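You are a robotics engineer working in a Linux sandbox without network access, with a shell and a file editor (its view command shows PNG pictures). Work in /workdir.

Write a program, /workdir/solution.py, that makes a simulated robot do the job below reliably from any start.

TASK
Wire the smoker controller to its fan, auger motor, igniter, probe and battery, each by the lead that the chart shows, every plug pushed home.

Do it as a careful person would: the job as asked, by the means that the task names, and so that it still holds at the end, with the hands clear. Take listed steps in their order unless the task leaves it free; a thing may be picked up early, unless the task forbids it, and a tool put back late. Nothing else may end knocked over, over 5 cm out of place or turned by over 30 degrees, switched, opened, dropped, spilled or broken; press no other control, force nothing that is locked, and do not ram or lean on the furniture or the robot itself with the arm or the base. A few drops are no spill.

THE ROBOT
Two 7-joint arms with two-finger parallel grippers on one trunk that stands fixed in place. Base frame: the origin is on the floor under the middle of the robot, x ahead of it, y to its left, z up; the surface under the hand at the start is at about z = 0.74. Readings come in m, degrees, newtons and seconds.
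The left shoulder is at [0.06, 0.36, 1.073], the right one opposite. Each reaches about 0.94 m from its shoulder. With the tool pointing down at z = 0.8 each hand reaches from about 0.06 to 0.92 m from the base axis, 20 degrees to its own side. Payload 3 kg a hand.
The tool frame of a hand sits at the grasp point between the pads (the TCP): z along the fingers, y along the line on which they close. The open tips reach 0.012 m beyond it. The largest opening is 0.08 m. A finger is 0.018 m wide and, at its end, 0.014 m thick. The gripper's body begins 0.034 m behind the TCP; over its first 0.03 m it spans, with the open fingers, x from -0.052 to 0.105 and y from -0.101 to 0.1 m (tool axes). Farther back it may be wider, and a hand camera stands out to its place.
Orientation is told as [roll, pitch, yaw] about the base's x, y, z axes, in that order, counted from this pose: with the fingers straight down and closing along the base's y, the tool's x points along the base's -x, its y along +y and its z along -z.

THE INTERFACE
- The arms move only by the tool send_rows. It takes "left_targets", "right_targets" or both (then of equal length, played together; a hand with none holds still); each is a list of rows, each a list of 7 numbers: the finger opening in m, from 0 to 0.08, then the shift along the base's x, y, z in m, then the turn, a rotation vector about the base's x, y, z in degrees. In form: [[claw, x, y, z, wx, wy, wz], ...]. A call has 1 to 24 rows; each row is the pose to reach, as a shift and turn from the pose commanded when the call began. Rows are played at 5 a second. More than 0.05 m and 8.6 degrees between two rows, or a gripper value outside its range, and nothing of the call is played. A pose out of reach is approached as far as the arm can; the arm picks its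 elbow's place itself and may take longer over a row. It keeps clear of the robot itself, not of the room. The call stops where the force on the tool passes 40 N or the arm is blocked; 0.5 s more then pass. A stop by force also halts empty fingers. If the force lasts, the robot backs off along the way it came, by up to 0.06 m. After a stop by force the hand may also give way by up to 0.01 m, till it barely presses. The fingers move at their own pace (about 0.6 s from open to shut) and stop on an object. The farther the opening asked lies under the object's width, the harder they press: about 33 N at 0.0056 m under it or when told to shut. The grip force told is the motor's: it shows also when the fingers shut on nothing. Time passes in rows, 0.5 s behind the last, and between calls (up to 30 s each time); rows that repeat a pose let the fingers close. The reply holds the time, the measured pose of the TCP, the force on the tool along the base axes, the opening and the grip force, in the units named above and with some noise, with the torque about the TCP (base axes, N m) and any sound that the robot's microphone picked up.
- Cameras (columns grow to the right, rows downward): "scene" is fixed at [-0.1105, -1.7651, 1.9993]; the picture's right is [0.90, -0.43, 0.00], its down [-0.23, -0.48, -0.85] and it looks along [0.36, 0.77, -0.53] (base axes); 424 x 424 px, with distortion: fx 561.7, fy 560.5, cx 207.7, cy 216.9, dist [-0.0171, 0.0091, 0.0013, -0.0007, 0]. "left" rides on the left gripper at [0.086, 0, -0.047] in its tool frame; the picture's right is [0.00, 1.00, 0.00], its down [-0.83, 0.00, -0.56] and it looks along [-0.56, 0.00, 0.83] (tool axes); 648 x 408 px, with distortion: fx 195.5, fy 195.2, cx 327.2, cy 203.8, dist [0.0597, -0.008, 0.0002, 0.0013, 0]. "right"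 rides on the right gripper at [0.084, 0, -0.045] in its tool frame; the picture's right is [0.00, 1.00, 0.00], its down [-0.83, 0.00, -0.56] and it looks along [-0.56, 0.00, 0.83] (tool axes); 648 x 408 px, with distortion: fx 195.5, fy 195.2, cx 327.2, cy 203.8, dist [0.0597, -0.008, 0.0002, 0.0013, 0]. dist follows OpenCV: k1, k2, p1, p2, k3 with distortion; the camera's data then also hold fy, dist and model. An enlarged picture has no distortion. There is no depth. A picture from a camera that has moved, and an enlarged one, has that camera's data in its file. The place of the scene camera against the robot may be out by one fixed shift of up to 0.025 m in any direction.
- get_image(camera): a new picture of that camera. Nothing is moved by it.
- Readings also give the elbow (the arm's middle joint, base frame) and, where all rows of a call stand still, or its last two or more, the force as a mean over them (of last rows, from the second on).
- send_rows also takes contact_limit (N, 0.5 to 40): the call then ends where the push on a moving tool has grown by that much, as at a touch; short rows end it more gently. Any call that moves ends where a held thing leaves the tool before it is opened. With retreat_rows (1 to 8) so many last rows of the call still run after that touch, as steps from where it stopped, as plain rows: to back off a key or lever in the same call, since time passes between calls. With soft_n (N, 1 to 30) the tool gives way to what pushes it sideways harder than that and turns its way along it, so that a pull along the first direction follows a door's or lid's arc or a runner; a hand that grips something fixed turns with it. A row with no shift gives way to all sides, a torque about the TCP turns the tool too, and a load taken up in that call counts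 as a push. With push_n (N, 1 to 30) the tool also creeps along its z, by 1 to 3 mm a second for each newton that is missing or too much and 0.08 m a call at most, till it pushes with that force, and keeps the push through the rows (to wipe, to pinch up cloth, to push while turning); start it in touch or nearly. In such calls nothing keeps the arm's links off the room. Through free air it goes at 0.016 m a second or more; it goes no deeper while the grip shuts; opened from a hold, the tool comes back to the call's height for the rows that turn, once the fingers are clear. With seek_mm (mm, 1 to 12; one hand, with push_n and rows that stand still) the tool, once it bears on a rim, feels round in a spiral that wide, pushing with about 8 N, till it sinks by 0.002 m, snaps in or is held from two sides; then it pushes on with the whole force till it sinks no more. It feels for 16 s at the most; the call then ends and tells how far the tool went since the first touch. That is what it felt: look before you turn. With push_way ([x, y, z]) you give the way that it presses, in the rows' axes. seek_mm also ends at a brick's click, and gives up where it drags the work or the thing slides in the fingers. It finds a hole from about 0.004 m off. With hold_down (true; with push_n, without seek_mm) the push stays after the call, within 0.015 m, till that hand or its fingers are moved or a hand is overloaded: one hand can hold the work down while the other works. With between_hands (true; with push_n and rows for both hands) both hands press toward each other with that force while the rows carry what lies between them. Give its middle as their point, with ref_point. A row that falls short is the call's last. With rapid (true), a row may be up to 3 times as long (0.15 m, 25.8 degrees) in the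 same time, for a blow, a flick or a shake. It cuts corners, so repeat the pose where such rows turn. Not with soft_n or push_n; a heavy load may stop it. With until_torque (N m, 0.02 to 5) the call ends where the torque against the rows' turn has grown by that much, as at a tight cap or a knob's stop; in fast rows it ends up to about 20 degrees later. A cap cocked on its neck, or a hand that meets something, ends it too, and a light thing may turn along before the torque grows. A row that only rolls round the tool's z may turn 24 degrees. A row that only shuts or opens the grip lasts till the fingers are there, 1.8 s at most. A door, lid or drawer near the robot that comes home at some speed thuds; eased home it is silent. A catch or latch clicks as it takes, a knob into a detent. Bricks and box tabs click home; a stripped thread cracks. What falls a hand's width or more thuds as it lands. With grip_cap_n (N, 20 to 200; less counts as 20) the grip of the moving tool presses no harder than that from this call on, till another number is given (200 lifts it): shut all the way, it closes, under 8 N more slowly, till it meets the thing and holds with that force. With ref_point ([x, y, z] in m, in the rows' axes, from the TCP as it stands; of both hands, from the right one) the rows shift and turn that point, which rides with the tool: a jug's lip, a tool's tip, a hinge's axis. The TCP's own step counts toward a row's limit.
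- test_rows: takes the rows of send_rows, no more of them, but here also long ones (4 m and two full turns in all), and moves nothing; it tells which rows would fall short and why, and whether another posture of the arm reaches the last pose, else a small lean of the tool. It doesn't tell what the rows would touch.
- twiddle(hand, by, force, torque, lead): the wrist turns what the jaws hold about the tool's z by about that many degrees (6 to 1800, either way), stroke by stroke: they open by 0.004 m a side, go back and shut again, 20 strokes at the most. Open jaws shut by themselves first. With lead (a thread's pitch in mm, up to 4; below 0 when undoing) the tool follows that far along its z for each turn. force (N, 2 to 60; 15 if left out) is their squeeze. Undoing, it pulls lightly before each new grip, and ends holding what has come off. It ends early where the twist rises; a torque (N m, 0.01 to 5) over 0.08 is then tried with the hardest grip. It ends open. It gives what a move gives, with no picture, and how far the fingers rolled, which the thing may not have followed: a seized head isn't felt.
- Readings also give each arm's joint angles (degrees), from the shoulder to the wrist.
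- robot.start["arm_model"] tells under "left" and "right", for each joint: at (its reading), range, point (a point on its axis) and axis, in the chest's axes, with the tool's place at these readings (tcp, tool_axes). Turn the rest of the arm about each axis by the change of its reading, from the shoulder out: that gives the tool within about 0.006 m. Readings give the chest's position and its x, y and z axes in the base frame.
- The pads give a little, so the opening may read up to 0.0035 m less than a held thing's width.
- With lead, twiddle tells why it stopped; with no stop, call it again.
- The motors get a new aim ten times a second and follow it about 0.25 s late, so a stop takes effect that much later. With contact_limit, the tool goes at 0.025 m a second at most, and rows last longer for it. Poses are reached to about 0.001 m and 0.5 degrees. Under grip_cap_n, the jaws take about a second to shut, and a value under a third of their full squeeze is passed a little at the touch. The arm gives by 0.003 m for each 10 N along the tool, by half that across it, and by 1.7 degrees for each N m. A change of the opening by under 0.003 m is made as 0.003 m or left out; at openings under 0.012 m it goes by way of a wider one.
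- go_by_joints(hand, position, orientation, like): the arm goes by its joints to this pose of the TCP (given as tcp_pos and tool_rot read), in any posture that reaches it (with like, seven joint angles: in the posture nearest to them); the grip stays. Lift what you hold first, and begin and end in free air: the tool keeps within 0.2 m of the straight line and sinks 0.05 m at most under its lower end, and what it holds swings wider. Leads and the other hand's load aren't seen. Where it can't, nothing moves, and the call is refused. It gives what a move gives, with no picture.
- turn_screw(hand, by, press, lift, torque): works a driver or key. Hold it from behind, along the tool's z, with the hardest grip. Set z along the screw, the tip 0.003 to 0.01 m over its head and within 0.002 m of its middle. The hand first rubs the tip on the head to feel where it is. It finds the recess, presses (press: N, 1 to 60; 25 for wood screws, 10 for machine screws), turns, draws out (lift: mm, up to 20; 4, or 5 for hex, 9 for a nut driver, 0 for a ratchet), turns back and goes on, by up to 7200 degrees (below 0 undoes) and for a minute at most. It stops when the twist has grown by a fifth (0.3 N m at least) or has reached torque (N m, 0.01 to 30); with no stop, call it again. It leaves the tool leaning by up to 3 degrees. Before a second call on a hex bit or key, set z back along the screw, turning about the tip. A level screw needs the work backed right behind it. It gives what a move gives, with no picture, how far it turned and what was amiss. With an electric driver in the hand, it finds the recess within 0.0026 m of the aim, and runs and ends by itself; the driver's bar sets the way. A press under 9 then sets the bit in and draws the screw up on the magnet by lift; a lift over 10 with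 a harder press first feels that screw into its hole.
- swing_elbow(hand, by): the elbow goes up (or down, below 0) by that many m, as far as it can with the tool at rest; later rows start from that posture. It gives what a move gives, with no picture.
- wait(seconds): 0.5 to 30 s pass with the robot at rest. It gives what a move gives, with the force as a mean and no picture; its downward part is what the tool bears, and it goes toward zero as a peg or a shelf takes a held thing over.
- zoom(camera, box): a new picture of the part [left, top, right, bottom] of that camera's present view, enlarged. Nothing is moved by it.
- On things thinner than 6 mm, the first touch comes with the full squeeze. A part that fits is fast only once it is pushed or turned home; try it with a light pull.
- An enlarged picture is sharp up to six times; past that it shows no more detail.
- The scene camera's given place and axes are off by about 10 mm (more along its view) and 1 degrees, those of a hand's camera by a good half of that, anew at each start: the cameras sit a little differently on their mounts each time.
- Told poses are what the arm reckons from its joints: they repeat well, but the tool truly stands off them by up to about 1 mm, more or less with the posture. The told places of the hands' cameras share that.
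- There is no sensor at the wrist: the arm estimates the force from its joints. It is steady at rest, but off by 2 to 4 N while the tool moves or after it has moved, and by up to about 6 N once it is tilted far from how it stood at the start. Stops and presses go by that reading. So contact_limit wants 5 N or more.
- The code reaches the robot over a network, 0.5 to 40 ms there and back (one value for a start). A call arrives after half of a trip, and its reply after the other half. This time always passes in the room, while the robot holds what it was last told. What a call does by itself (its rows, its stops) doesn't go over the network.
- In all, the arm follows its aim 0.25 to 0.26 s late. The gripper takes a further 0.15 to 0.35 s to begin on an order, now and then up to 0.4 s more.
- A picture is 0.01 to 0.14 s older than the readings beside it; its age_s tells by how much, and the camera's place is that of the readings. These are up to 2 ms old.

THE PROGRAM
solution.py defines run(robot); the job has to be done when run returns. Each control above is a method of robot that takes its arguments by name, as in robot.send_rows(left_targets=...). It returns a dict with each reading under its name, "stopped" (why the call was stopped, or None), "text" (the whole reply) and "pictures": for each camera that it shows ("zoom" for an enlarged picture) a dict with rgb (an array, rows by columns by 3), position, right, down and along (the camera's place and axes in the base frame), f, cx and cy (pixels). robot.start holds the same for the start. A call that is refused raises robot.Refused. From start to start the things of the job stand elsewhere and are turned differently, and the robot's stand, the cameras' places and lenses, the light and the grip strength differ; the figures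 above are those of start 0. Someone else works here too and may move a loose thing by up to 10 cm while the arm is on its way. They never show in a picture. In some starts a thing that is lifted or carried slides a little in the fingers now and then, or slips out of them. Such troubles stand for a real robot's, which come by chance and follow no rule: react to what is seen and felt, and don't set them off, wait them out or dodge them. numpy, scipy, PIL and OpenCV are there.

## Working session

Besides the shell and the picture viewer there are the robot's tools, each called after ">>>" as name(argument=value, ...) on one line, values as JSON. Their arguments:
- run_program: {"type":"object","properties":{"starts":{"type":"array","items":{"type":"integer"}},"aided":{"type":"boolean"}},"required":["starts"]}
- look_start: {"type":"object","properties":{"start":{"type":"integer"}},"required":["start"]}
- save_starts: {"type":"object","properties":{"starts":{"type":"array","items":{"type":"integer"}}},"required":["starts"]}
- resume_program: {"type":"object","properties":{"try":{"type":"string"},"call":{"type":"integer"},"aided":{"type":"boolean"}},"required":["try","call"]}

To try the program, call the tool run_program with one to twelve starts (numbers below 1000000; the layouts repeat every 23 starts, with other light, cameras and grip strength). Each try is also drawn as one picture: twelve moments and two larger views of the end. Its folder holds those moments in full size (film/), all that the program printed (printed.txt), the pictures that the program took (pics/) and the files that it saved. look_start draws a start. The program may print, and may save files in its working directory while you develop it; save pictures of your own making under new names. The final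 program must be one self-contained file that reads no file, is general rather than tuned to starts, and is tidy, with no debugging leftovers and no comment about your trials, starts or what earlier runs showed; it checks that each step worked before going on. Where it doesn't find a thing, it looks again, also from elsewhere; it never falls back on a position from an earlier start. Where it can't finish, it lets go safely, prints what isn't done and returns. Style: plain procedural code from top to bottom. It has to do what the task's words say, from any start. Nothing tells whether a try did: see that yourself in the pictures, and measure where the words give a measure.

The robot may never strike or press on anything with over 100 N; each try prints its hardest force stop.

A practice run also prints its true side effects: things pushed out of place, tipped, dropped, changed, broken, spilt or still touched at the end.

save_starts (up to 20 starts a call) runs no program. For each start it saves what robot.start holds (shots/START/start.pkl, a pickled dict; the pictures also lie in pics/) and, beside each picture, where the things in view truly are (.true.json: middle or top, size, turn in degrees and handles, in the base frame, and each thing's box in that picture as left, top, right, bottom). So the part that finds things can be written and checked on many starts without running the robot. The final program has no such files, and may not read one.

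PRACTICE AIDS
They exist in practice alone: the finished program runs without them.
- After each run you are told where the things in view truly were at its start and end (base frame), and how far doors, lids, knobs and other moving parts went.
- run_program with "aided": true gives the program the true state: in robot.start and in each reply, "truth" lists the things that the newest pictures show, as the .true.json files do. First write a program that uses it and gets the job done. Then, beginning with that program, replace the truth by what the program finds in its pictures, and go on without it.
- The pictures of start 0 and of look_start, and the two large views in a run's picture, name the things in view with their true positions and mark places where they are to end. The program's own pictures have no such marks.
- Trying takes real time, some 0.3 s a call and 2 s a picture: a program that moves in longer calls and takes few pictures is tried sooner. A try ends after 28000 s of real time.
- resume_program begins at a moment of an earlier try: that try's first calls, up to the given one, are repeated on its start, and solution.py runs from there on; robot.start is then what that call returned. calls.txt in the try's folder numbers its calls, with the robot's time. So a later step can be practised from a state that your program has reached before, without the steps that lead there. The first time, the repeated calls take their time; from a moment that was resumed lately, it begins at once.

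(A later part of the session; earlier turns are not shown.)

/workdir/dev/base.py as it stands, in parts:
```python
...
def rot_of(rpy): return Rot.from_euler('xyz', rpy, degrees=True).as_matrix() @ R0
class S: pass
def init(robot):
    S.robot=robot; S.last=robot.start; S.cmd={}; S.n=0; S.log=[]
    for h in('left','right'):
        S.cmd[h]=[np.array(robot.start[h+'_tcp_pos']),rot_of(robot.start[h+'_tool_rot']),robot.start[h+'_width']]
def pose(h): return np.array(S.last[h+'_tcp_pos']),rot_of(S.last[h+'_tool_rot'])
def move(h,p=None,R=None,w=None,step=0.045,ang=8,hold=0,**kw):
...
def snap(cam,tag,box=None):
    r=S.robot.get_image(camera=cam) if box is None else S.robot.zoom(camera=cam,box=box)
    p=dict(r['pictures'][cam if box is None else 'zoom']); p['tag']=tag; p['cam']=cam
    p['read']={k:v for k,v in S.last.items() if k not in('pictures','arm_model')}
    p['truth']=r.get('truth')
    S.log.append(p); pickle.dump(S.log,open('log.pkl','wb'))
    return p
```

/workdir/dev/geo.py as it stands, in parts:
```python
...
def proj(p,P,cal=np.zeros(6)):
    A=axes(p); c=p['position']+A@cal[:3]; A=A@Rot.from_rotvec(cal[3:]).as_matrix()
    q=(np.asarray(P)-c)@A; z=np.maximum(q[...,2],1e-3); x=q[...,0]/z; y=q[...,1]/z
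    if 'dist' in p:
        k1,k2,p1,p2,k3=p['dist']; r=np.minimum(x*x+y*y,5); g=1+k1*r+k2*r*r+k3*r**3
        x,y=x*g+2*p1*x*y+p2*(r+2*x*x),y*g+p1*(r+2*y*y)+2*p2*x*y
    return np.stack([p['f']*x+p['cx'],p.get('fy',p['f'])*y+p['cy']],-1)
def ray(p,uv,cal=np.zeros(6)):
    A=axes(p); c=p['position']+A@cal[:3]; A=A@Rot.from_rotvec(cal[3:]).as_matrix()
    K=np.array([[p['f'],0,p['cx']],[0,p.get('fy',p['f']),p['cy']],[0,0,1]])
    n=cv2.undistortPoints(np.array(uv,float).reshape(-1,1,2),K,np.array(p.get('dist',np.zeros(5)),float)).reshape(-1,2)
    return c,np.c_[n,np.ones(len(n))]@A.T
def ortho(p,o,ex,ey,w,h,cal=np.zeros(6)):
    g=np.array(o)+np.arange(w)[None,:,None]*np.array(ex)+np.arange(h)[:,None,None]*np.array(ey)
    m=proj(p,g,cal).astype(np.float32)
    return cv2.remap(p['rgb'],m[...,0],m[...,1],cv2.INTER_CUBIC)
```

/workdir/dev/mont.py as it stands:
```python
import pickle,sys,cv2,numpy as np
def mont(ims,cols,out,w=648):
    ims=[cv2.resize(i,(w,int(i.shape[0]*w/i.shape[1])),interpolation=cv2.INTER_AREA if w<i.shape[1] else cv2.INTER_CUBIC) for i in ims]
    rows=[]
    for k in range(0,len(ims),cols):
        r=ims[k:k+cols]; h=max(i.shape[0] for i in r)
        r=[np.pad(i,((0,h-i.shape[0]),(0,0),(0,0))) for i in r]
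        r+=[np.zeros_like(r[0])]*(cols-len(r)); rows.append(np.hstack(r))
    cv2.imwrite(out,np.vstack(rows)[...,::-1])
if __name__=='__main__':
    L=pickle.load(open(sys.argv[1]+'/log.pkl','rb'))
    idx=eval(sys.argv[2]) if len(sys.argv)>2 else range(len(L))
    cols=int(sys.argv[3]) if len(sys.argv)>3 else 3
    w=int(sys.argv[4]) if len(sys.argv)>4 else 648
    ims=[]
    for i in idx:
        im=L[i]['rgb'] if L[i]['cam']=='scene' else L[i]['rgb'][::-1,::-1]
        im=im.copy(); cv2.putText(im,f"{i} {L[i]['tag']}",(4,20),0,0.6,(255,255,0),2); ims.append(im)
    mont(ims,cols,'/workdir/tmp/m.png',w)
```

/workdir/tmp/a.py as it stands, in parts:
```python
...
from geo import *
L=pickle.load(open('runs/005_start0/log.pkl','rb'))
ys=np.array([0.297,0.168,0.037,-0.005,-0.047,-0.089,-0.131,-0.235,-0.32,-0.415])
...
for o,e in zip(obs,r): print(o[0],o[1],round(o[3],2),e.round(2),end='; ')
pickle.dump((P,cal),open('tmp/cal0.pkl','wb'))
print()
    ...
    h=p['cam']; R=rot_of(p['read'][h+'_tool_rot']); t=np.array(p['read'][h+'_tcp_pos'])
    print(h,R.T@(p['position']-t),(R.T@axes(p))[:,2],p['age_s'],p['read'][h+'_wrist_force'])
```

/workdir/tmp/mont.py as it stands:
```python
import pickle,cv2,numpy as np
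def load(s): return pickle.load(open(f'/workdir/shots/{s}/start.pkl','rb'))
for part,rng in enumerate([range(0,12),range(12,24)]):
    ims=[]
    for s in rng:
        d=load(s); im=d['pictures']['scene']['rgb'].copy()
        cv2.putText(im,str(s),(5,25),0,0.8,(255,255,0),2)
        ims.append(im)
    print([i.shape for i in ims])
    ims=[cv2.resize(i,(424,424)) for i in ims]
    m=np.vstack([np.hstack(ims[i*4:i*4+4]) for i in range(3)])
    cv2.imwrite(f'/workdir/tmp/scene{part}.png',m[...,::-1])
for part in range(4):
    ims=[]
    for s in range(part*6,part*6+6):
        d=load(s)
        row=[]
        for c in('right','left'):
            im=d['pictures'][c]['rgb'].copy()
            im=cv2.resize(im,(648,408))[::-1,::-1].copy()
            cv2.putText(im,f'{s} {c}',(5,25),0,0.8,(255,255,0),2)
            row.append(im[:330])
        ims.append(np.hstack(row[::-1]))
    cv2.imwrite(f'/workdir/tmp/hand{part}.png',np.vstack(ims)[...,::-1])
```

```bash
cd /workdir && sed -i "s/p\['f'\]\*x+p\['cx'\],p.get('fy',p\['f'\])\*y+p\['cy'\]/p['f']*x+p['cx']-.5,p.get('fy',p['f'])*y+p['cy']-.5/; s/\[p\['f'\],0,p\['cx'\]\],\[0,p.get('fy',p\['f'\]),p\['cy'\]\]/[p['f'],0,p['cx']-.5],[0,p.get('fy',p['f']),p['cy']-.5]/" dev/geo.py && python3 tmp/a.py | sed -n 1,14p && cat > tmp/b.py <<'E'
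import sys; sys.path.insert(0,'dev')
from geo import *
L=pickle.load(open('runs/005_start0/log.pkl','rb'))
P,cal=pickle.load(open('tmp/cal0.pkl','rb'))
def grid(im,x0,y0,s,step,sx=1,sy=-1):
    im=im.copy();H,W=im.shape[:2]
    for k in range(-200,200):
        u=int(round((k*step-x0)/s*sx))
        if 0<=u<W: im[::3,u]=(255,255,0); cv2.putText(im,'%d'%round(k*step*1000),(u+2,12),0,0.4,(0,255,255))
        v=int(round((k*step-y0)/s*sy))
        if 0<=v<H: im[v,::3]=(255,255,0); cv2.putText(im,'%d'%round(k*step*1000),(2,v-2),0,0.4,(0,255,255))
    return im
p=L[25]; t=np.array(p['read']['left_tcp_pos']); print(t,p['read']['left_tool_rot'],p['position'])
s=0.0002
a=ortho(p,t+[-0.12,-0.015,0.09],[s,0,0],[0,0,-s],950,550,cal['right']); a=(255*(a/255.)**0.6).astype(np.uint8)
a=grid(a,-0.12,0.09,s,0.01)
p=L[27]; t=np.array(p['read']['left_tcp_pos'])
b=ortho(p,t+[-0.12,-0.009,0.09],[s,0,0],[0,0,-s],950,550,cal['right']); b=(255*(b/255.)**0.6).astype(np.uint8)
b=grid(b,-0.12,0.09,s,0.01)
s=0.0004
c=ortho(L[18],[0.7907,-0.05,0.9],[0,-s,0],[0,0,-s],950,420,cal['right']); c=grid(c,-0.05,0.9-0.7869,s,0.02,-1)
s=0.0001
d=ortho(L[7],[0.757+0.021,-0.053+0.045,0.7465],[0,-s,0],[-s,0,0],950,420,cal['left']); d=grid(d,0.045,0.021,s,0.005,-1)
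cv2.imwrite('tmp/m.png',np.vstack([np.hstack([a,b]),np.hstack([c,d])])[...,::-1])
E
python3 tmp/b.py
```

```text
89 3.0513163940257373
92 0.1885644394501224
92 0.18842759294875747
[[ 0.7898  0.2952  0.7867]
 [ 0.7903  0.1653  0.7867]
 [ 0.7905  0.0343  0.7868]
 [ 0.7907 -0.0078  0.7868]
 [ 0.7908 -0.0498  0.7868]
 [ 0.7909 -0.0919  0.7869]
 [ 0.791  -0.1339  0.7869]
 [ 0.7906 -0.2397  0.7872]
 [ 0.7905 -0.3241  0.7874]
 [ 0.7882 -0.4183  0.7885]] [-0.1299 -0.131  -0.0421 -0.042  -0.0421 -0.042  -0.1058 -0.0844 -0.0943] {'left': array([-0.0048, -0.0048, -0.0009, -0.0012,  0.0038, -0.0088]), 'right': array([ 0.0018,  0.0059, -0.0164, -0.0029,  0.0131, -0.0065])}
0 0 0.95 [-0.06  0.03]; 0 1 0.95 [-0.04  0.06]; 0 2 0.95 [-0.04  0.01]; 0 3 0.95 [-0.08  0.02]; 0 4 0.94 [-0.11  0.03]; 0 5 0.95 [-0.11 -0.01]; 0 6 0.95 [-0.14 -0.01]; 1 0 0.98 [0.06 0.04]; 1 1 0.98 [0.19 0.07]; 1 2 0.98 [ 0.18 -0.11]; 1 3 0.98 [ 0.13 -0.07]; 1 4 0.98 [ 0.1 -0.1]; 1 5 0.98 [ 0.02 -0.13]; 2 0 0.96 [0.11 0.06]; 2 1 0.97 [ 0.18 -0.  ]; 2 2 0.97 [ 0.08 -0.13]; 2 3 0.97 [ 0.06 -0.08]; 3 0 0.98 [-0.07 -0.07]; 3 1 0.99 [ 0.09 -0.11]; 4 1 0.98 [-0.42  0.97]; 4 2 0.97 [-0.03  0.35]; 4 3 0.96 [0.02 0.28]; 4 4 0.95 [0.06 0.19]; 4 5 0.94 [-0.01  0.14]; 5 2 0.99 [0.1  0.52]; 5 3 0.99 [0.19 0.4 ]; 5 4 0.98 [0.27 0.21]; 5 5 0.98 [0.24 0.11]; 6 1 0.97 [ 0.05 -0.14]; 6 2 0.98 [ 0.13 -0.19]; 6 3 0.98 [ 0.09 -0.18]; 6 4 0.98 [ 0.1  -0.17]; 6 5 0.98 [ 0.1  -0.17]; 6 6 0.98 [ 0.14 -0.15]; 6 7 0.97 [-0.06 -0.14]; 6 8 0.97 [-0.02 -0.1 ]; 7 2 0.98 [ 0.16 -0.65]; 7 3 0.98 [ 0.13 -0.55]; 7 4 0.99 [ 0.19 -0.56]; 7 5 0.99 [ 0.15 -0.51]; 7 6 0.99 [ 0.26 -0.53]; 8 3 0.95 [-0.12  0.08]; 8 4 0.96 [-0.11  0.14]; 8 5 0.96 [-0.13  0.24]; 8 6 0.96 [-0.07  0.3 ]; 8 7 0.98 [0.14 0.33]; 9 3 0.98 [ 0.03 -0.23]; 9 4 0.98 [ 0.07 -0.11]; 9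 5 0.97 [0.08 0.06]; 9 6 0.97 [0.22 0.25]; 10 1 0.96 [-0.01  0.  ]; 10 2 0.97 [-0.08 -0.08]; 10 3 0.97 [-0.1   0.02]; 10 4 0.96 [-0.21  0.08]; 10 5 0.97 [-0.28  0.06]; 10 6 0.97 [-0.4   0.17]; 11 1 0.99 [ 0.01 -0.13]; 11 2 0.98 [-0.02 -0.23]; 11 3 0.98 [-0.1 -0.1]; 11 4 0.96 [-0.24 -0.03]; 12 2 0.98 [-0.21  0.29]; 12 3 0.97 [-0.16  0.3 ]; 12 4 0.96 [-0.14  0.25]; 12 5 0.96 [-0.14  0.19]; 12 6 0.95 [-0.11  0.2 ]; 13 2 0.98 [-0.31  0.23]; 13 3 0.98 [-0.24  0.24]; 13 4 0.98 [-0.18  0.17]; 13 5 0.98 [-0.22  0.06]; 13 6 0.99 [-0.14 -0.01]; 18 3 0.95 [ 0.22 -0.01]; 18 4 0.95 [0.05 0.07]; 18 5 0.96 [-0.05  0.07]; 18 6 0.96 [-0.17  0.02]; 18 7 0.95 [-0.05  0.07]; 18 8 0.96 [-0.01  0.09]; 18 9 0.96 [ 0. -0.]; 19 5 0.99 [-0.   -0.08]; 19 6 0.98 [-0.21 -0.09]; 19 7 0.98 [-0.09 -0.04]; 19 8 0.99 [0.02 0.01]; 22 2 0.97 [-0.07 -0.02]; 22 3 0.97 [-0.04  0.04]; 22 4 0.96 [0.03 0.07]; 22 5 0.95 [-0.03  0.09]; 22 6 0.95 [-0.01  0.08]; 22 7 0.94 [-0.11  0.05]; 23 3 0.98 [-0.01  0.  ]; 23 4 0.97 [ 0.1  -0.03]; 23 5 0.98 [0.11 0.  ]; 23 6 0.98 [ 0.22 -0.02]; 23 7 0.98 [-0.04 -0.07]; 
[0.6165 0.3121 0.9987] [-1.3, -2.5, -3.8] [0.6199 0.0171 1.0041]/workdir/tmp/a.py:51: RuntimeWarning: invalid value encountered in sqrt
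  print(np.sqrt(np.diag(np.linalg.inv(s.jac.T@s.jac)))[30:]*0.15)
```

View /workdir/tmp/m.png

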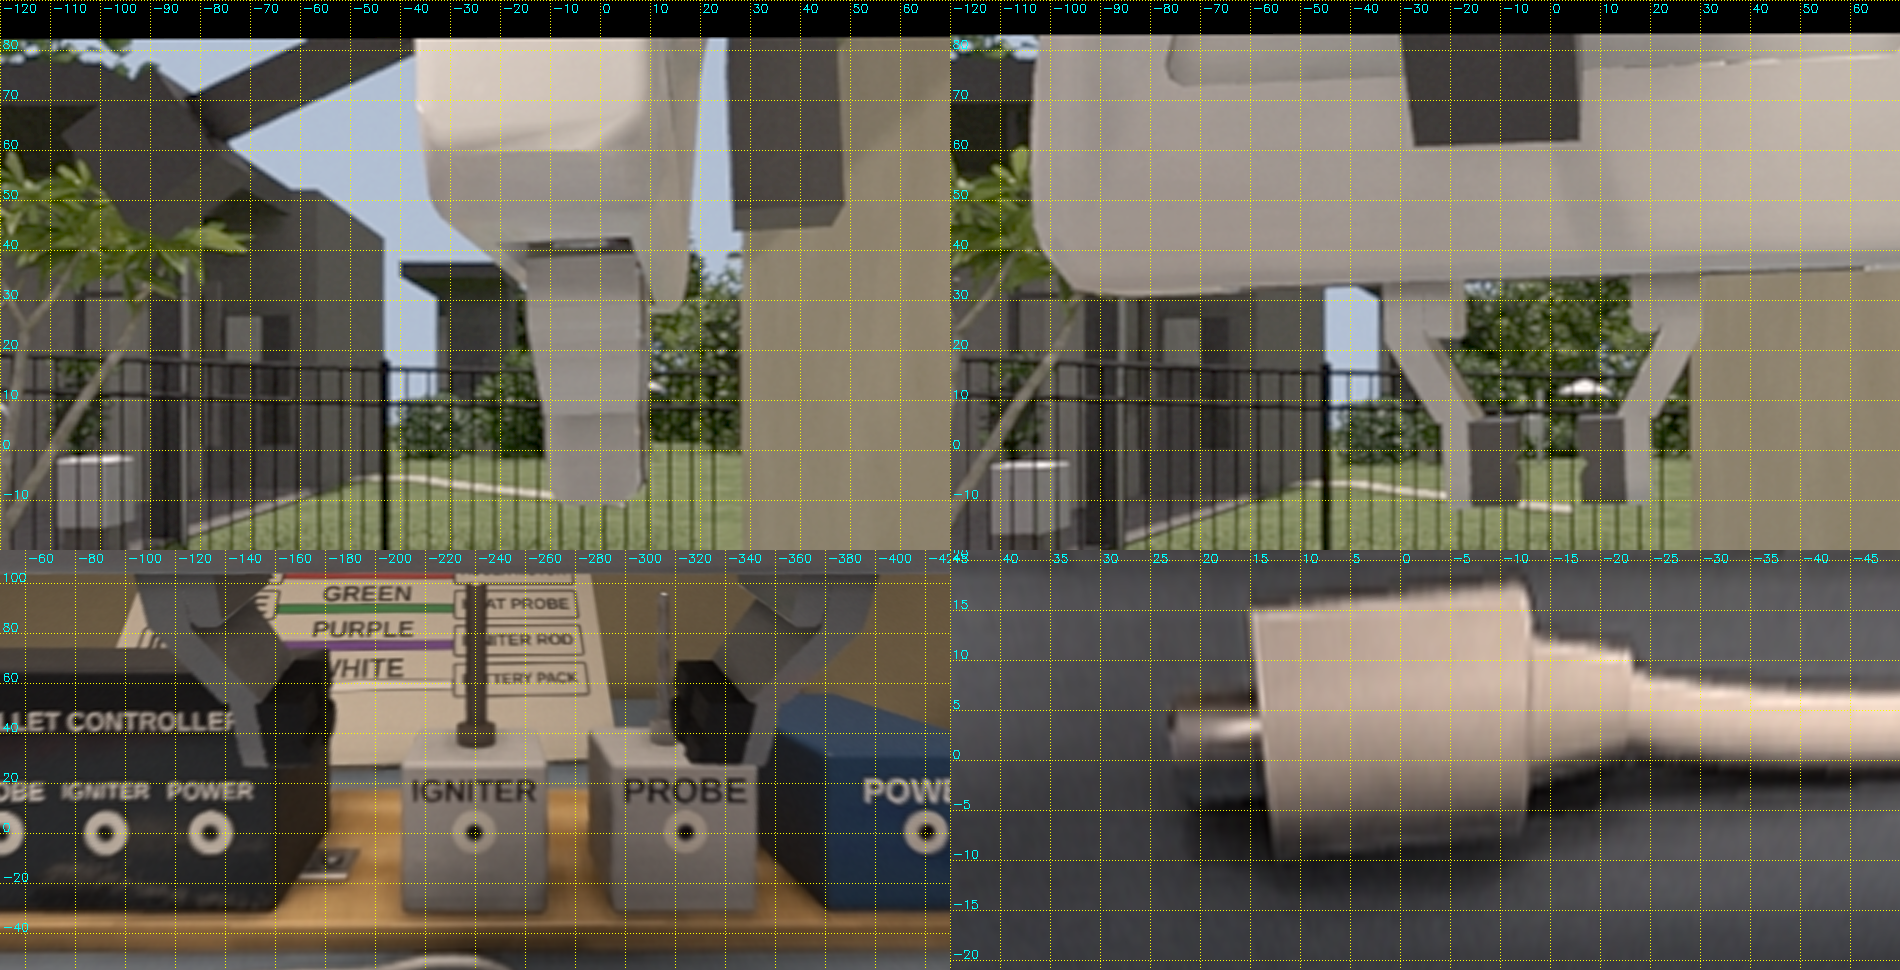

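```bash
cd /workdir && cat >> dev/base.py <<'E'
def hand_rot(heading,lean=25,roll=0):
    return Rot.from_euler('z',heading,degrees=True).as_matrix()@Rot.from_euler('x',roll,degrees=True).as_matrix()@rot_of([0,-lean,0])
def rep(tag,h):
    r=S.last
    extra=[l for l in r['text'].split('\n') if not l.startswith(('left_','right_','chest','t:','left j','right j'))]
    print(tag,r['t'],r[h+'_tcp_pos'],r[h+'_tool_rot'],'F',r[h+'_wrist_force'],'T',r[h+'_wrist_torque'],'w',r[h+'_width'],r[h+'_gripper_force'],extra)
def plugs(name):
    return [(t['centre'],t['tilt']) for t in S.robot.get_image(camera='scene').get('truth',{}).get('things',[]) if t['name']==name+' plug']
E
cat > dev/x3.py <<'E'
def run(robot):
    init(robot)
    h='left'
    move('right',[0.55,-0.35,1.0],rot_of([0,0,0]))
    hd=61; d=np.array([np.cos(np.radians(hd)),np.sin(np.radians(hd)),0])
    g=np.array([0.615,0.226,0.7552])-0.007*d
    move(h,g+[0,0,0.06],hand_rot(hd),w=0.03,hold=1); rep('above',h)
    snap(h,'above')
    move(h,g,step=0.01,hold=2); rep('down',h)
    snap(h,'down',[267,235,387,315])
    move(h,w=0,hold=1); rep('shut',h)
    snap(h,'shut',[267,235,387,315])
    move(h,g+[0,0,0.08],step=0.015,hold=1); rep('lift',h)
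    snap(h,'lift',[267,235,387,315]); snap('scene','s',[100,150,260,310])
    sock=np.array([0.7907,-0.0078,0.7868])
    tcp=sock+[-0.021,0,0.0087]
    move(h,tcp+[-0.05,0,0.04],hand_rot(0),step=0.02,ang=5)
    move(h,tcp+[-0.02,0,0],step=0.01,hold=3); rep('pre',h)
    snap(h,'pre');snap(h,'pre',[267,235,387,315]); snap('scene','s',[100,150,260,310])
    move('right',[0.66,-0.27,0.86],hand_rot(60,20),hold=1); rep('pre',h)
    snap('right','side');snap('right','side',[247,150,407,250])
    for k in np.arange(-0.012,0.0071,0.001):
        move(h,tcp+[k,0,0],hold=2); rep('in %.3f'%k,h)
        if abs(S.last[h+'_wrist_force'][0])>30: break
    snap(h,'in',[267,235,387,315]);snap('right','side',[247,150,407,250])
    p,R=pose(h)
    move(h,tcp,hold=2); rep('relax',h)
    move(h,w=0.024,hold=3); rep('open',h)
    move(h,tcp+[-0.02,0,0.05],hold=1); rep('up',h)
    snap(h,'up');snap('right','side',[247,150,407,250]);snap('right','side'); snap('scene','s',[100,150,260,310])
    print(S.last['truth'] if 'truth' in S.last else '')
E
cat dev/base.py dev/x3.py > solution.py
```

```text
(no output)
```

>>> run_program(starts=[0])

```text
start 0: the program ran to its end; ended at 43 s after 47 calls; force stops 0; side effects: none; picture: runs/006_start0/film.png
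truly, at the start (base frame, m): orange lead middle [0.634, -0.281, 0.745]; orange plug middle [0.575, -0.388, 0.746], turned 162.0 degrees; orange plug middle [0.616, -0.395, 0.746], turned 156.0 degrees; red lead middle [0.538, 0.132, 0.743]; red plug middle [0.575, 0.245, 0.746], turned -29.0 degrees; red plug middle [0.615, 0.226, 0.747], turned -45.0 degrees; purple lead middle [0.686, -0.377, 0.744]; purple plug middle [0.69, -0.493, 0.746], turned 11.0 degrees; purple plug middle [0.733, -0.491, 0.746], turned 14.0 degrees; green lead middle [0.632, 0.239, 0.742]; green plug middle [0.667, 0.354, 0.746], turned 14.0 degrees; green plug middle [0.706, 0.334, 0.746], turned 57.0 degrees; white lead middle [0.747, -0.172, 0.742]; white plug middle [0.714, -0.057, 0.746], turned 59.0 degrees; white plug middle [0.757, -0.053, 0.746], turned 26.0 degrees
truly, at the end (base frame, m): orange lead middle [0.634, -0.281, 0.745]; orange plug middle [0.575, -0.388, 0.746], turned 162.0 degrees; orange plug middle [0.616, -0.395, 0.746], turned 156.0 degrees; red lead middle [0.618, 0.061, 0.753]; red plug middle [0.579, 0.237, 0.747], turned 1.0 degrees; red plug middle [0.777, -0.008, 0.786], turned -83.0 degrees; purple lead middle [0.686, -0.377, 0.744]; purple plug middle [0.69, -0.493, 0.746], turned 11.0 degrees; purple plug middle [0.733, -0.491, 0.746], turned 14.0 degrees; green lead middle [0.636, 0.237, 0.743]; white lead middle [0.747, -0.172, 0.742]; white plug middle [0.714, -0.057, 0.746], turned 59.0 degrees; white plug middle [0.757, -0.053, 0.746], turned 26.0 degrees; wiring chart middle [1.07, -0.134, 0.873], turned -86.0 degrees
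 -0.1] T [0.04, 0.25, -0.1] w 0.0115 33.2 []
in -0.010 20.2 [0.7596, -0.0075, 0.7952] [0.1, -25.0, 0.0] F [0.7, -0.2, -0.2] T [0.04, 0.28, -0.13] w 0.0115 32.9 []
in -0.009 21.4 [0.7605, -0.0079, 0.7952] [0.1, -25.0, 0.0] F [1.5, -0.1, -0.1] T [0.07, 0.34, -0.12] w 0.0115 32.7 []
in -0.008 22.5 [0.7614, -0.0076, 0.7955] [0.1, -25.0, 0.0] F [-1.4, 0.2, 0.4] T [-0.02, 0.18, -0.2] w 0.0115 33.0 []
in -0.007 23.6 [0.7615, -0.0076, 0.7955] [0.1, -24.9, 0.0] F [-2.6, 1.3, 0.5] T [0.01, 0.22, -0.15] w 0.0115 33.3 []
in -0.006 24.7 [0.7618, -0.0074, 0.7958] [0.2, -24.8, 0.0] F [-5.9, 1.7, 1.5] T [-0.01, 0.24, -0.17] w 0.0115 33.2 []
in -0.005 25.8 [0.7619, -0.0074, 0.796] [0.3, -24.7, 0.0] F [-9.3, 3.2, 2.3] T [-0.03, 0.22, -0.12] w 0.0115 33.0 []
in -0.004 26.9 [0.7621, -0.0076, 0.7957] [0.3, -24.6, 0.1] F [-12.1, 4.4, 2.8] T [-0.03, 0.27, -0.08] w 0.0117 32.9 []
in -0.003 28.0 [0.7645, -0.0069, 0.7961] [0.2, -24.9, 0.0] F [-5.5, 1.9, 2.0] T [-0.06, 0.13, -0.17] w 0.0117 32.9 []
in -0.002 29.1 [0.765, -0.0069, 0.7956] [0.2, -24.9, 0.0] F [-7.2, 2.4, 3.5] T [-0.09, 0.14, -0.15] w 0.0117 32.9 []
in -0.001 30.2 [0.7658, -0.0071, 0.7956] [0.3, -24.8, 0.1] F [-9.7, 3.5, 3.1] T [-0.12, 0.33, -0.18] w 0.0117 32.9 []
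in 0.000 31.4 [0.7661, -0.0071, 0.7956] [0.3, -24.7, 0.1] F [-11.3, 3.9, 3.0] T [-0.12, 0.31, -0.12] w 0.0117 33.2 []
in 0.001 32.5 [0.7662, -0.0071, 0.7956] [0.3, -24.7, 0.1] F [-12.0, 4.3, 3.0] T [-0.13, 0.34, -0.12] w 0.0117 33.5 []
in 0.002 33.6 [0.768, -0.007, 0.7956] [0.3, -24.7, 0.1] F [-11.4, 3.9, 2.6] T [-0.09, 0.36, -0.08] w 0.0117 32.3 []
in 0.003 34.7 [0.7688, -0.0071, 0.7956] [0.3, -24.7, 0.1] F [-11.6, 4.1, 2.5] T [-0.08, 0.34, -0.08] w 0.0117 32.7 []
in 0.004 35.8 [0.77, -0.007, 0.7957] [0.3, -24.7, 0.1] F [-11.3, 4.5, 2.6] T [-0.08, 0.32, -0.09] w 0.0117 34.0 ['heard: snap']
in 0.005 36.9 [0.7701, -0.007, 0.7957] [0.4, -24.5, 0.1] F [-15.0, 5.8, 3.7] T [-0.07, 0.38, -0.06] w 0.0117 33.0 []
in 0.006 38.0 [0.7701, -0.007, 0.7957] [0.3, -24.5, 0.0] F [-15.9, 4.7, 3.4] T [-0.09, 0.4, -0.09] w 0.0117 32.8 []
in 0.007 39.1 [0.7702, -0.007, 0.7957] [0.4, -24.4, 0.0] F [-19.0, 6.1, 4.2] T [-0.09, 0.45, -0.06] w 0.0117 33.2 []
relax 40.3 [0.77, -0.0069, 0.7956] [0.1, -24.9, 0.1] F [2.1, 2.9, -0.6] T [-0.15, 0.3, -0.1] w 0.0117 32.6 []
open 42.0 [0.7698, -0.0078, 0.7957] [0.1, -24.9, 0.1] F [1.2, 0.5, 0.2] T [-0.15, 0.31, -0.15] w 0.0237 0.1 []
up 43.1 [0.7495, -0.0081, 0.8455] [0.1, -24.9, 0.1] F [1.6, 0.3, 0.4] T [-0.03, 0.33, -0.2] w 0.0237 0.0 []
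```

```bash
cd /workdir && head -9 runs/006_start0/printed.txt; python3 dev/mont.py runs/006_start0 "[1,2,3,5,6,8,9,10,11,13,14,15]"
```

```text
above 3.6 [0.6116, 0.2198, 0.8148] [0.1, -25.0, 60.9] F [1.7, -0.6, -0.7] T [0.06, 0.24, -0.07] w 0.0299 0.0 []
down 5.8 [0.6116, 0.2198, 0.7575] [0.2, -25.0, 60.8] F [0.4, 2.3, 6.6] T [-0.04, 0.54, -0.08] w 0.0301 1.1 []
shut 7.1 [0.6112, 0.2201, 0.7575] [0.3, -25.0, 60.8] F [-1.1, 2.9, 6.3] T [-0.07, 0.4, -0.07] w 0.0117 32.3 []
lift 9.0 [0.6113, 0.2201, 0.835] [0.2, -25.0, 60.8] F [1.6, 0.1, -1.3] T [-0.02, 0.15, -0.15] w 0.0117 32.8 []
pre 14.5 [0.7495, -0.0072, 0.7951] [0.1, -25.0, 0.0] F [1.6, 0.4, -1.6] T [-0.08, 0.2, 0.01] w 0.0115 32.9 []
pre 16.9 [0.7496, -0.0073, 0.7952] [0.1, -25.0, 0.0] F [0.4, 0.2, -0.5] T [-0.09, 0.1, -0.07] w 0.0115 32.7 []
in -0.012 18.0 [0.7576, -0.0074, 0.7953] [0.1, -25.0, 0.0] F [0.6, -0.9, -0.8] T [-0.01, 0.08, -0.07] w 0.0115 32.8 []
in -0.011 19.1 [0.7583, -0.008, 0.7953] [0.1, -25.0, 0.0] F [0.7, -1.0, -0.1] T [0.04, 0.25, -0.1] w 0.0115 33.2 []
in -0.010 20.2 [0.7596, -0.0075, 0.7952] [0.1, -25.0, 0.0] F [0.7, -0.2, -0.2] T [0.04, 0.28, -0.13] w 0.0115 32.9 []
```

View /workdir/tmp/m.png

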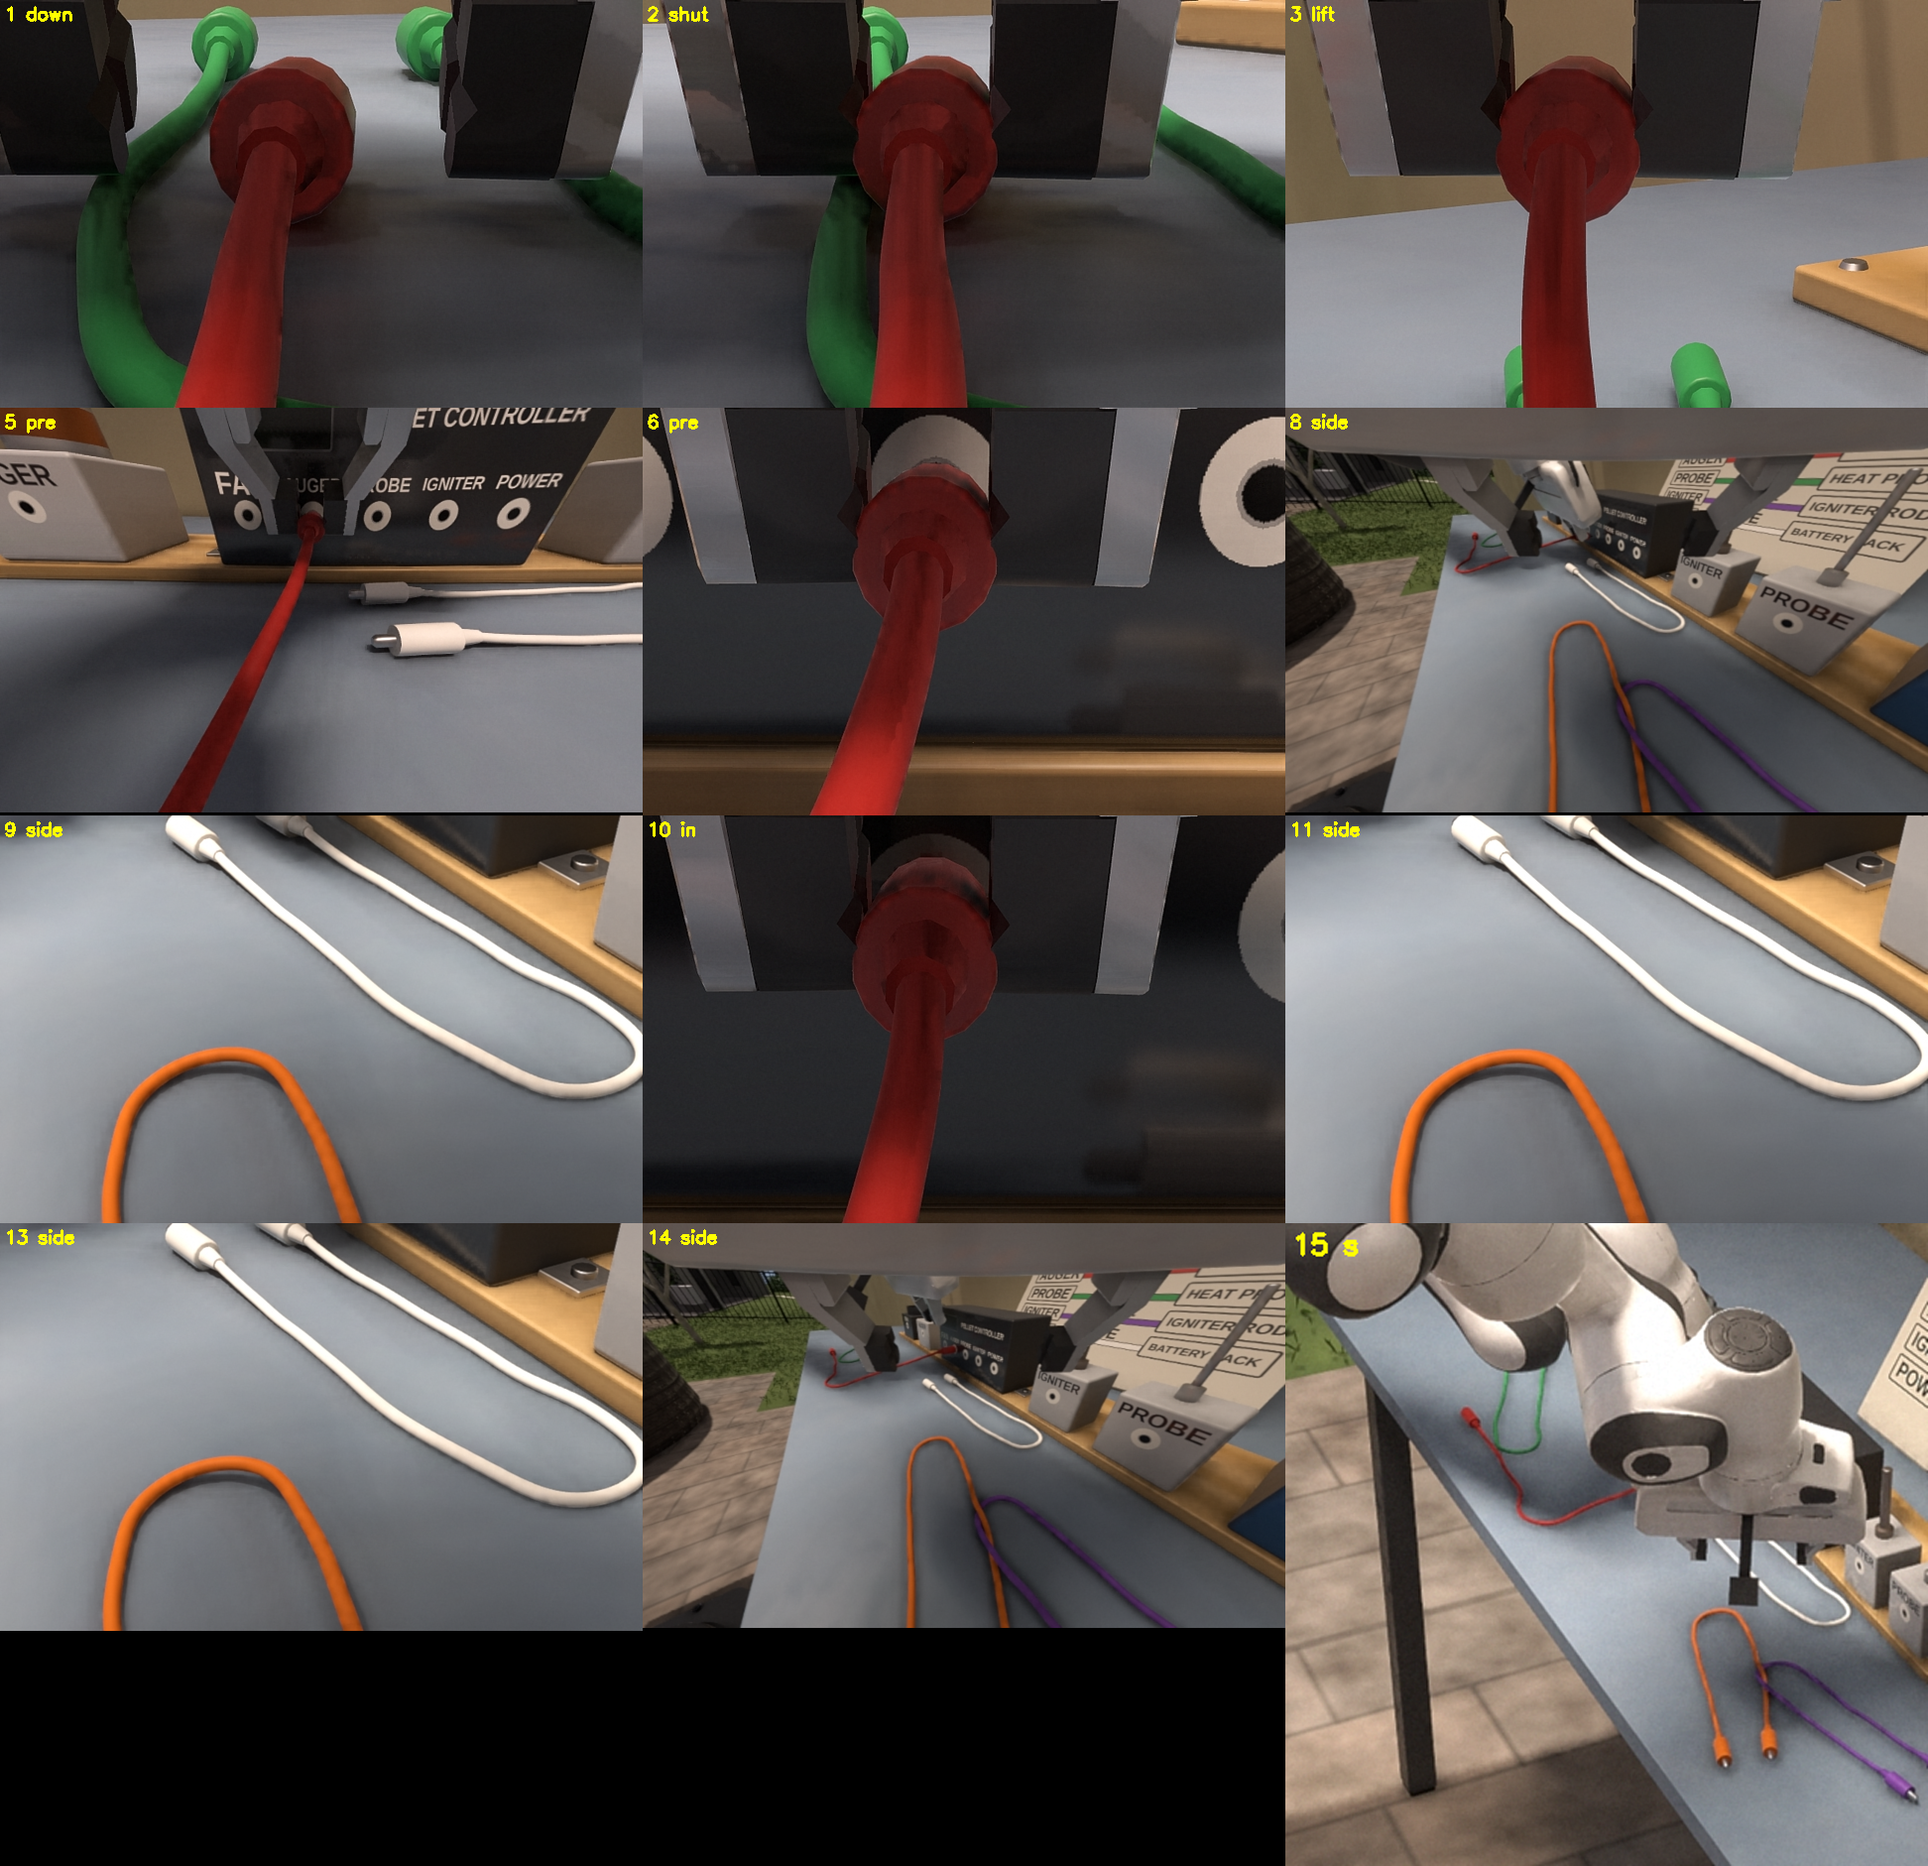

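```bash
cd /workdir
cat > dev/x4.py <<'E'
def resync(h):
    S.cmd[h]=[*pose(h),S.cmd[h][2]]
def run(robot):
    init(robot); t0=time.time()
    h='left'
    move('right',[0.55,-0.45,1.05],rot_of([0,0,0]))
    hd=61; d=np.array([np.cos(np.radians(hd)),np.sin(np.radians(hd)),0])
    g=np.array([0.575,0.245,0.7552])-0.007*d
    move(h,g+[0,0,0.06],hand_rot(hd),w=0.024,hold=1); rep('above',h)
    move(h,g+[0,0,0.004],step=0.02)
    move(h,g-[0,0,0.004],step=0.002,contact_limit=6); rep('touch',h)
    resync(h);move(h,g,hold=1);rep('down',h)
    move(h,w=0,hold=1); rep('shut',h)
    move(h,g+[0,0,0.08],step=0.015,hold=1); rep('lift',h)
    sock=np.array([0.7907,-0.0078,0.7868])
    tcp=sock+[-0.021,0,0.0087]
    move(h,tcp+[-0.05,0,0.04],hand_rot(0),step=0.02,ang=5)
    for mode,off in [('plain',(0,0)),('plain',(1,0)),('plain',(2,0)),('plain',(-2,0)),('plain',(0,2)),('plain',(0,-2)),('push',(0,0)),('push',(2,0)),('seek',(0,0)),('seek',(3,0)),('seek',(0,3)),('seek',(-2,-3))]:
        o=np.array([0,off[0],off[1]])/1000
        print('---',mode,off)
        move(h,tcp+o+[-0.013,0,0],hand_rot(0),step=0.01,hold=2); rep('pre',h)
        snap(h,mode+str(off),[267,235,387,315])
        if mode=='plain':
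            move(h,tcp+o+[0.01,0,0],step=0.002,contact_limit=25); rep('in',h)
        else:
            kw=dict(seek_mm=5) if mode=='seek' else {}
            S.last=robot.send_rows(left_targets=[[0,0,0,0,0,0,0]]*(3 if kw else 12),push_n=25,push_way=[1,0,0],**kw); rep('in',h); print(S.last['stopped'])
        S.last=robot.wait(seconds=0.5); rep('wait',h)
        resync(h)
        p=pose(h)[0]
        move(h,p+[-0.005,0,0],step=0.002,hold=2); rep('pull',h)
        move(h,p+[-0.02,0,0],step=0.004,hold=1); rep('out',h)
    print('real',time.time()-t0)
E
cat dev/base.py dev/x4.py > solution.py
```

```text
(no output)
```

>>> run_program(starts=[0])

```text
start 0: the program ran to its end; ended at 158 s after 80 calls; force stops 1, the hardest at 40 N; side effects: rig red lead a is still touched; picture: runs/007_start0/film.png
truly, at the start (base frame, m): orange lead middle [0.634, -0.281, 0.745]; orange plug middle [0.575, -0.388, 0.746], turned 162.0 degrees; orange plug middle [0.616, -0.395, 0.746], turned 156.0 degrees; red lead middle [0.538, 0.132, 0.743]; red plug middle [0.575, 0.245, 0.746], turned -29.0 degrees; red plug middle [0.615, 0.226, 0.747], turned -45.0 degrees; purple lead middle [0.686, -0.377, 0.744]; purple plug middle [0.69, -0.493, 0.746], turned 11.0 degrees; purple plug middle [0.733, -0.491, 0.746], turned 14.0 degrees; green lead middle [0.632, 0.239, 0.742]; green plug middle [0.667, 0.354, 0.746], turned 14.0 degrees; green plug middle [0.706, 0.334, 0.746], turned 57.0 degrees; white lead middle [0.747, -0.172, 0.742]; white plug middle [0.714, -0.057, 0.746], turned 59.0 degrees; white plug middle [0.757, -0.053, 0.746], turned 26.0 degrees
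truly, at the end (base frame, m): orange lead middle [0.634, -0.281, 0.745]; orange plug middle [0.575, -0.388, 0.746], turned 162.0 degrees; orange plug middle [0.616, -0.395, 0.746], turned 156.0 degrees; red lead middle [0.627, 0.045, 0.752]; red plug middle [0.751, -0.007, 0.785], turned -81.0 degrees; red plug middle [0.62, 0.19, 0.747], turned -162.0 degrees; purple lead middle [0.686, -0.377, 0.744]; purple plug middle [0.69, -0.493, 0.746], turned 11.0 degrees; purple plug middle [0.733, -0.491, 0.746], turned 14.0 degrees; green lead middle [0.632, 0.239, 0.743]; green plug middle [0.667, 0.354, 0.746], turned 145.0 degrees; green plug middle [0.706, 0.334, 0.746], turned 99.0 degrees; white lead middle [0.747, -0.172, 0.742]; white plug middle [0.714, -0.057, 0.746], turned 59.0 degrees; white plug middle [0.757, -0.053, 0.746], turned 26.0 degrees; wiring chart middle [1.07, -0.134, 0.873], turned -86.0 degrees
gain, or is held from two sides; the commanded pose is now the measured one
wait 111.9 [0.7776, -0.0066, 0.797] [-0.6, -23.8, 0.3] F [1.6, -1.0, -0.4] T [-0.06, 0.08, -0.13] w 0.0117 32.7 ['stops so far: 1, the hardest at 40 N']
pull 113.4 [0.773, -0.0066, 0.7969] [-0.5, -23.8, 0.3] F [1.7, -0.2, -0.8] T [0.1, 0.18, -0.08] w 0.0117 32.7 ['stops so far: 1, the hardest at 40 N']
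out 115.0 [0.7581, -0.007, 0.7969] [-0.5, -23.8, 0.3] F [2.6, 0.2, 0.6] T [-0.04, 0.36, -0.17] w 0.0117 34.1 ['stops so far: 1, the hardest at 40 N']
--- seek (0, 3)
pre 116.1 [0.7573, -0.008, 0.7981] [-0.1, -24.8, 0.1] F [1.6, 0.6, -0.3] T [-0.12, 0.13, -0.07] w 0.0117 33.1 ['stops so far: 1, the hardest at 40 N']
in 134.6 [0.7775, -0.0071, 0.7981] [0.7, -23.0, -0.5] F [-4.1, -3.2, 0.1] T [0.03, 0.36, -0.15] w 0.0115 33.1 ['the left tool went since the first touch: [0.0026, 0.001, 0.0008]', 'stops so far: 1, the hardest at 40 N']
None
wait 135.6 [0.7775, -0.0071, 0.7981] [0.7, -23.0, -0.5] F [-4.5, -3.3, 0.3] T [-0.02, 0.38, -0.17] w 0.0115 33.0 ['stops so far: 1, the hardest at 40 N']
pull 137.1 [0.775, -0.0055, 0.7978] [0.6, -23.1, -0.4] F [1.0, -3.6, 0.9] T [-0.11, 0.24, -0.2] w 0.0117 33.1 ['stops so far: 1, the hardest at 40 N']
out 138.6 [0.7601, -0.0045, 0.7976] [0.8, -23.1, -0.3] F [2.1, 0.5, -0.2] T [-0.04, 0.21, -0.09] w 0.0117 32.9 ['stops so far: 1, the hardest at 40 N']
--- seek (-2, -3)
pre 139.7 [0.7596, -0.0074, 0.7922] [-0.2, -24.9, 0.6] F [2.2, -0.1, 0.3] T [-0.03, 0.38, -0.21] w 0.0117 32.5 ['stops so far: 1, the hardest at 40 N']
in 154.0 [0.7774, -0.0066, 0.7969] [-0.2, -24.1, 0.0] F [1.3, 0.4, -0.8] T [-0.13, 0.25, -0.27] w 0.0117 32.6 ['the left tool went since the first touch: [0.004, 0.0008, 0.0028]', 'stops so far: 1, the hardest at 40 N', 'stopped in row 3 (left hand): it sank and bears again, or is held from two sides; the commanded pose is now the measured one']
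stopped in row 3 (left hand): it sank and bears again, or is held from two sides; the commanded pose is now the measured one
wait 155.1 [0.7774, -0.0066, 0.7969] [-0.2, -24.1, -0.1] F [2.1, 0.4, -1.5] T [-0.13, 0.26, -0.29] w 0.0117 32.6 ['stops so far: 1, the hardest at 40 N']
pull 156.6 [0.7729, -0.0065, 0.7966] [-0.2, -24.1, 0.0] F [3.3, 0.5, -0.9] T [0.06, 0.5, -0.36] w 0.0117 33.5 ['stops so far: 1, the hardest at 40 N']
out 158.1 [0.758, -0.006, 0.7963] [-0.2, -24.1, 0.0] F [2.4, 0.9, -0.8] T [-0.23, 0.25, -0.07] w 0.0117 33.1 ['stops so far: 1, the hardest at 40 N']
real 280.6806969642639
```

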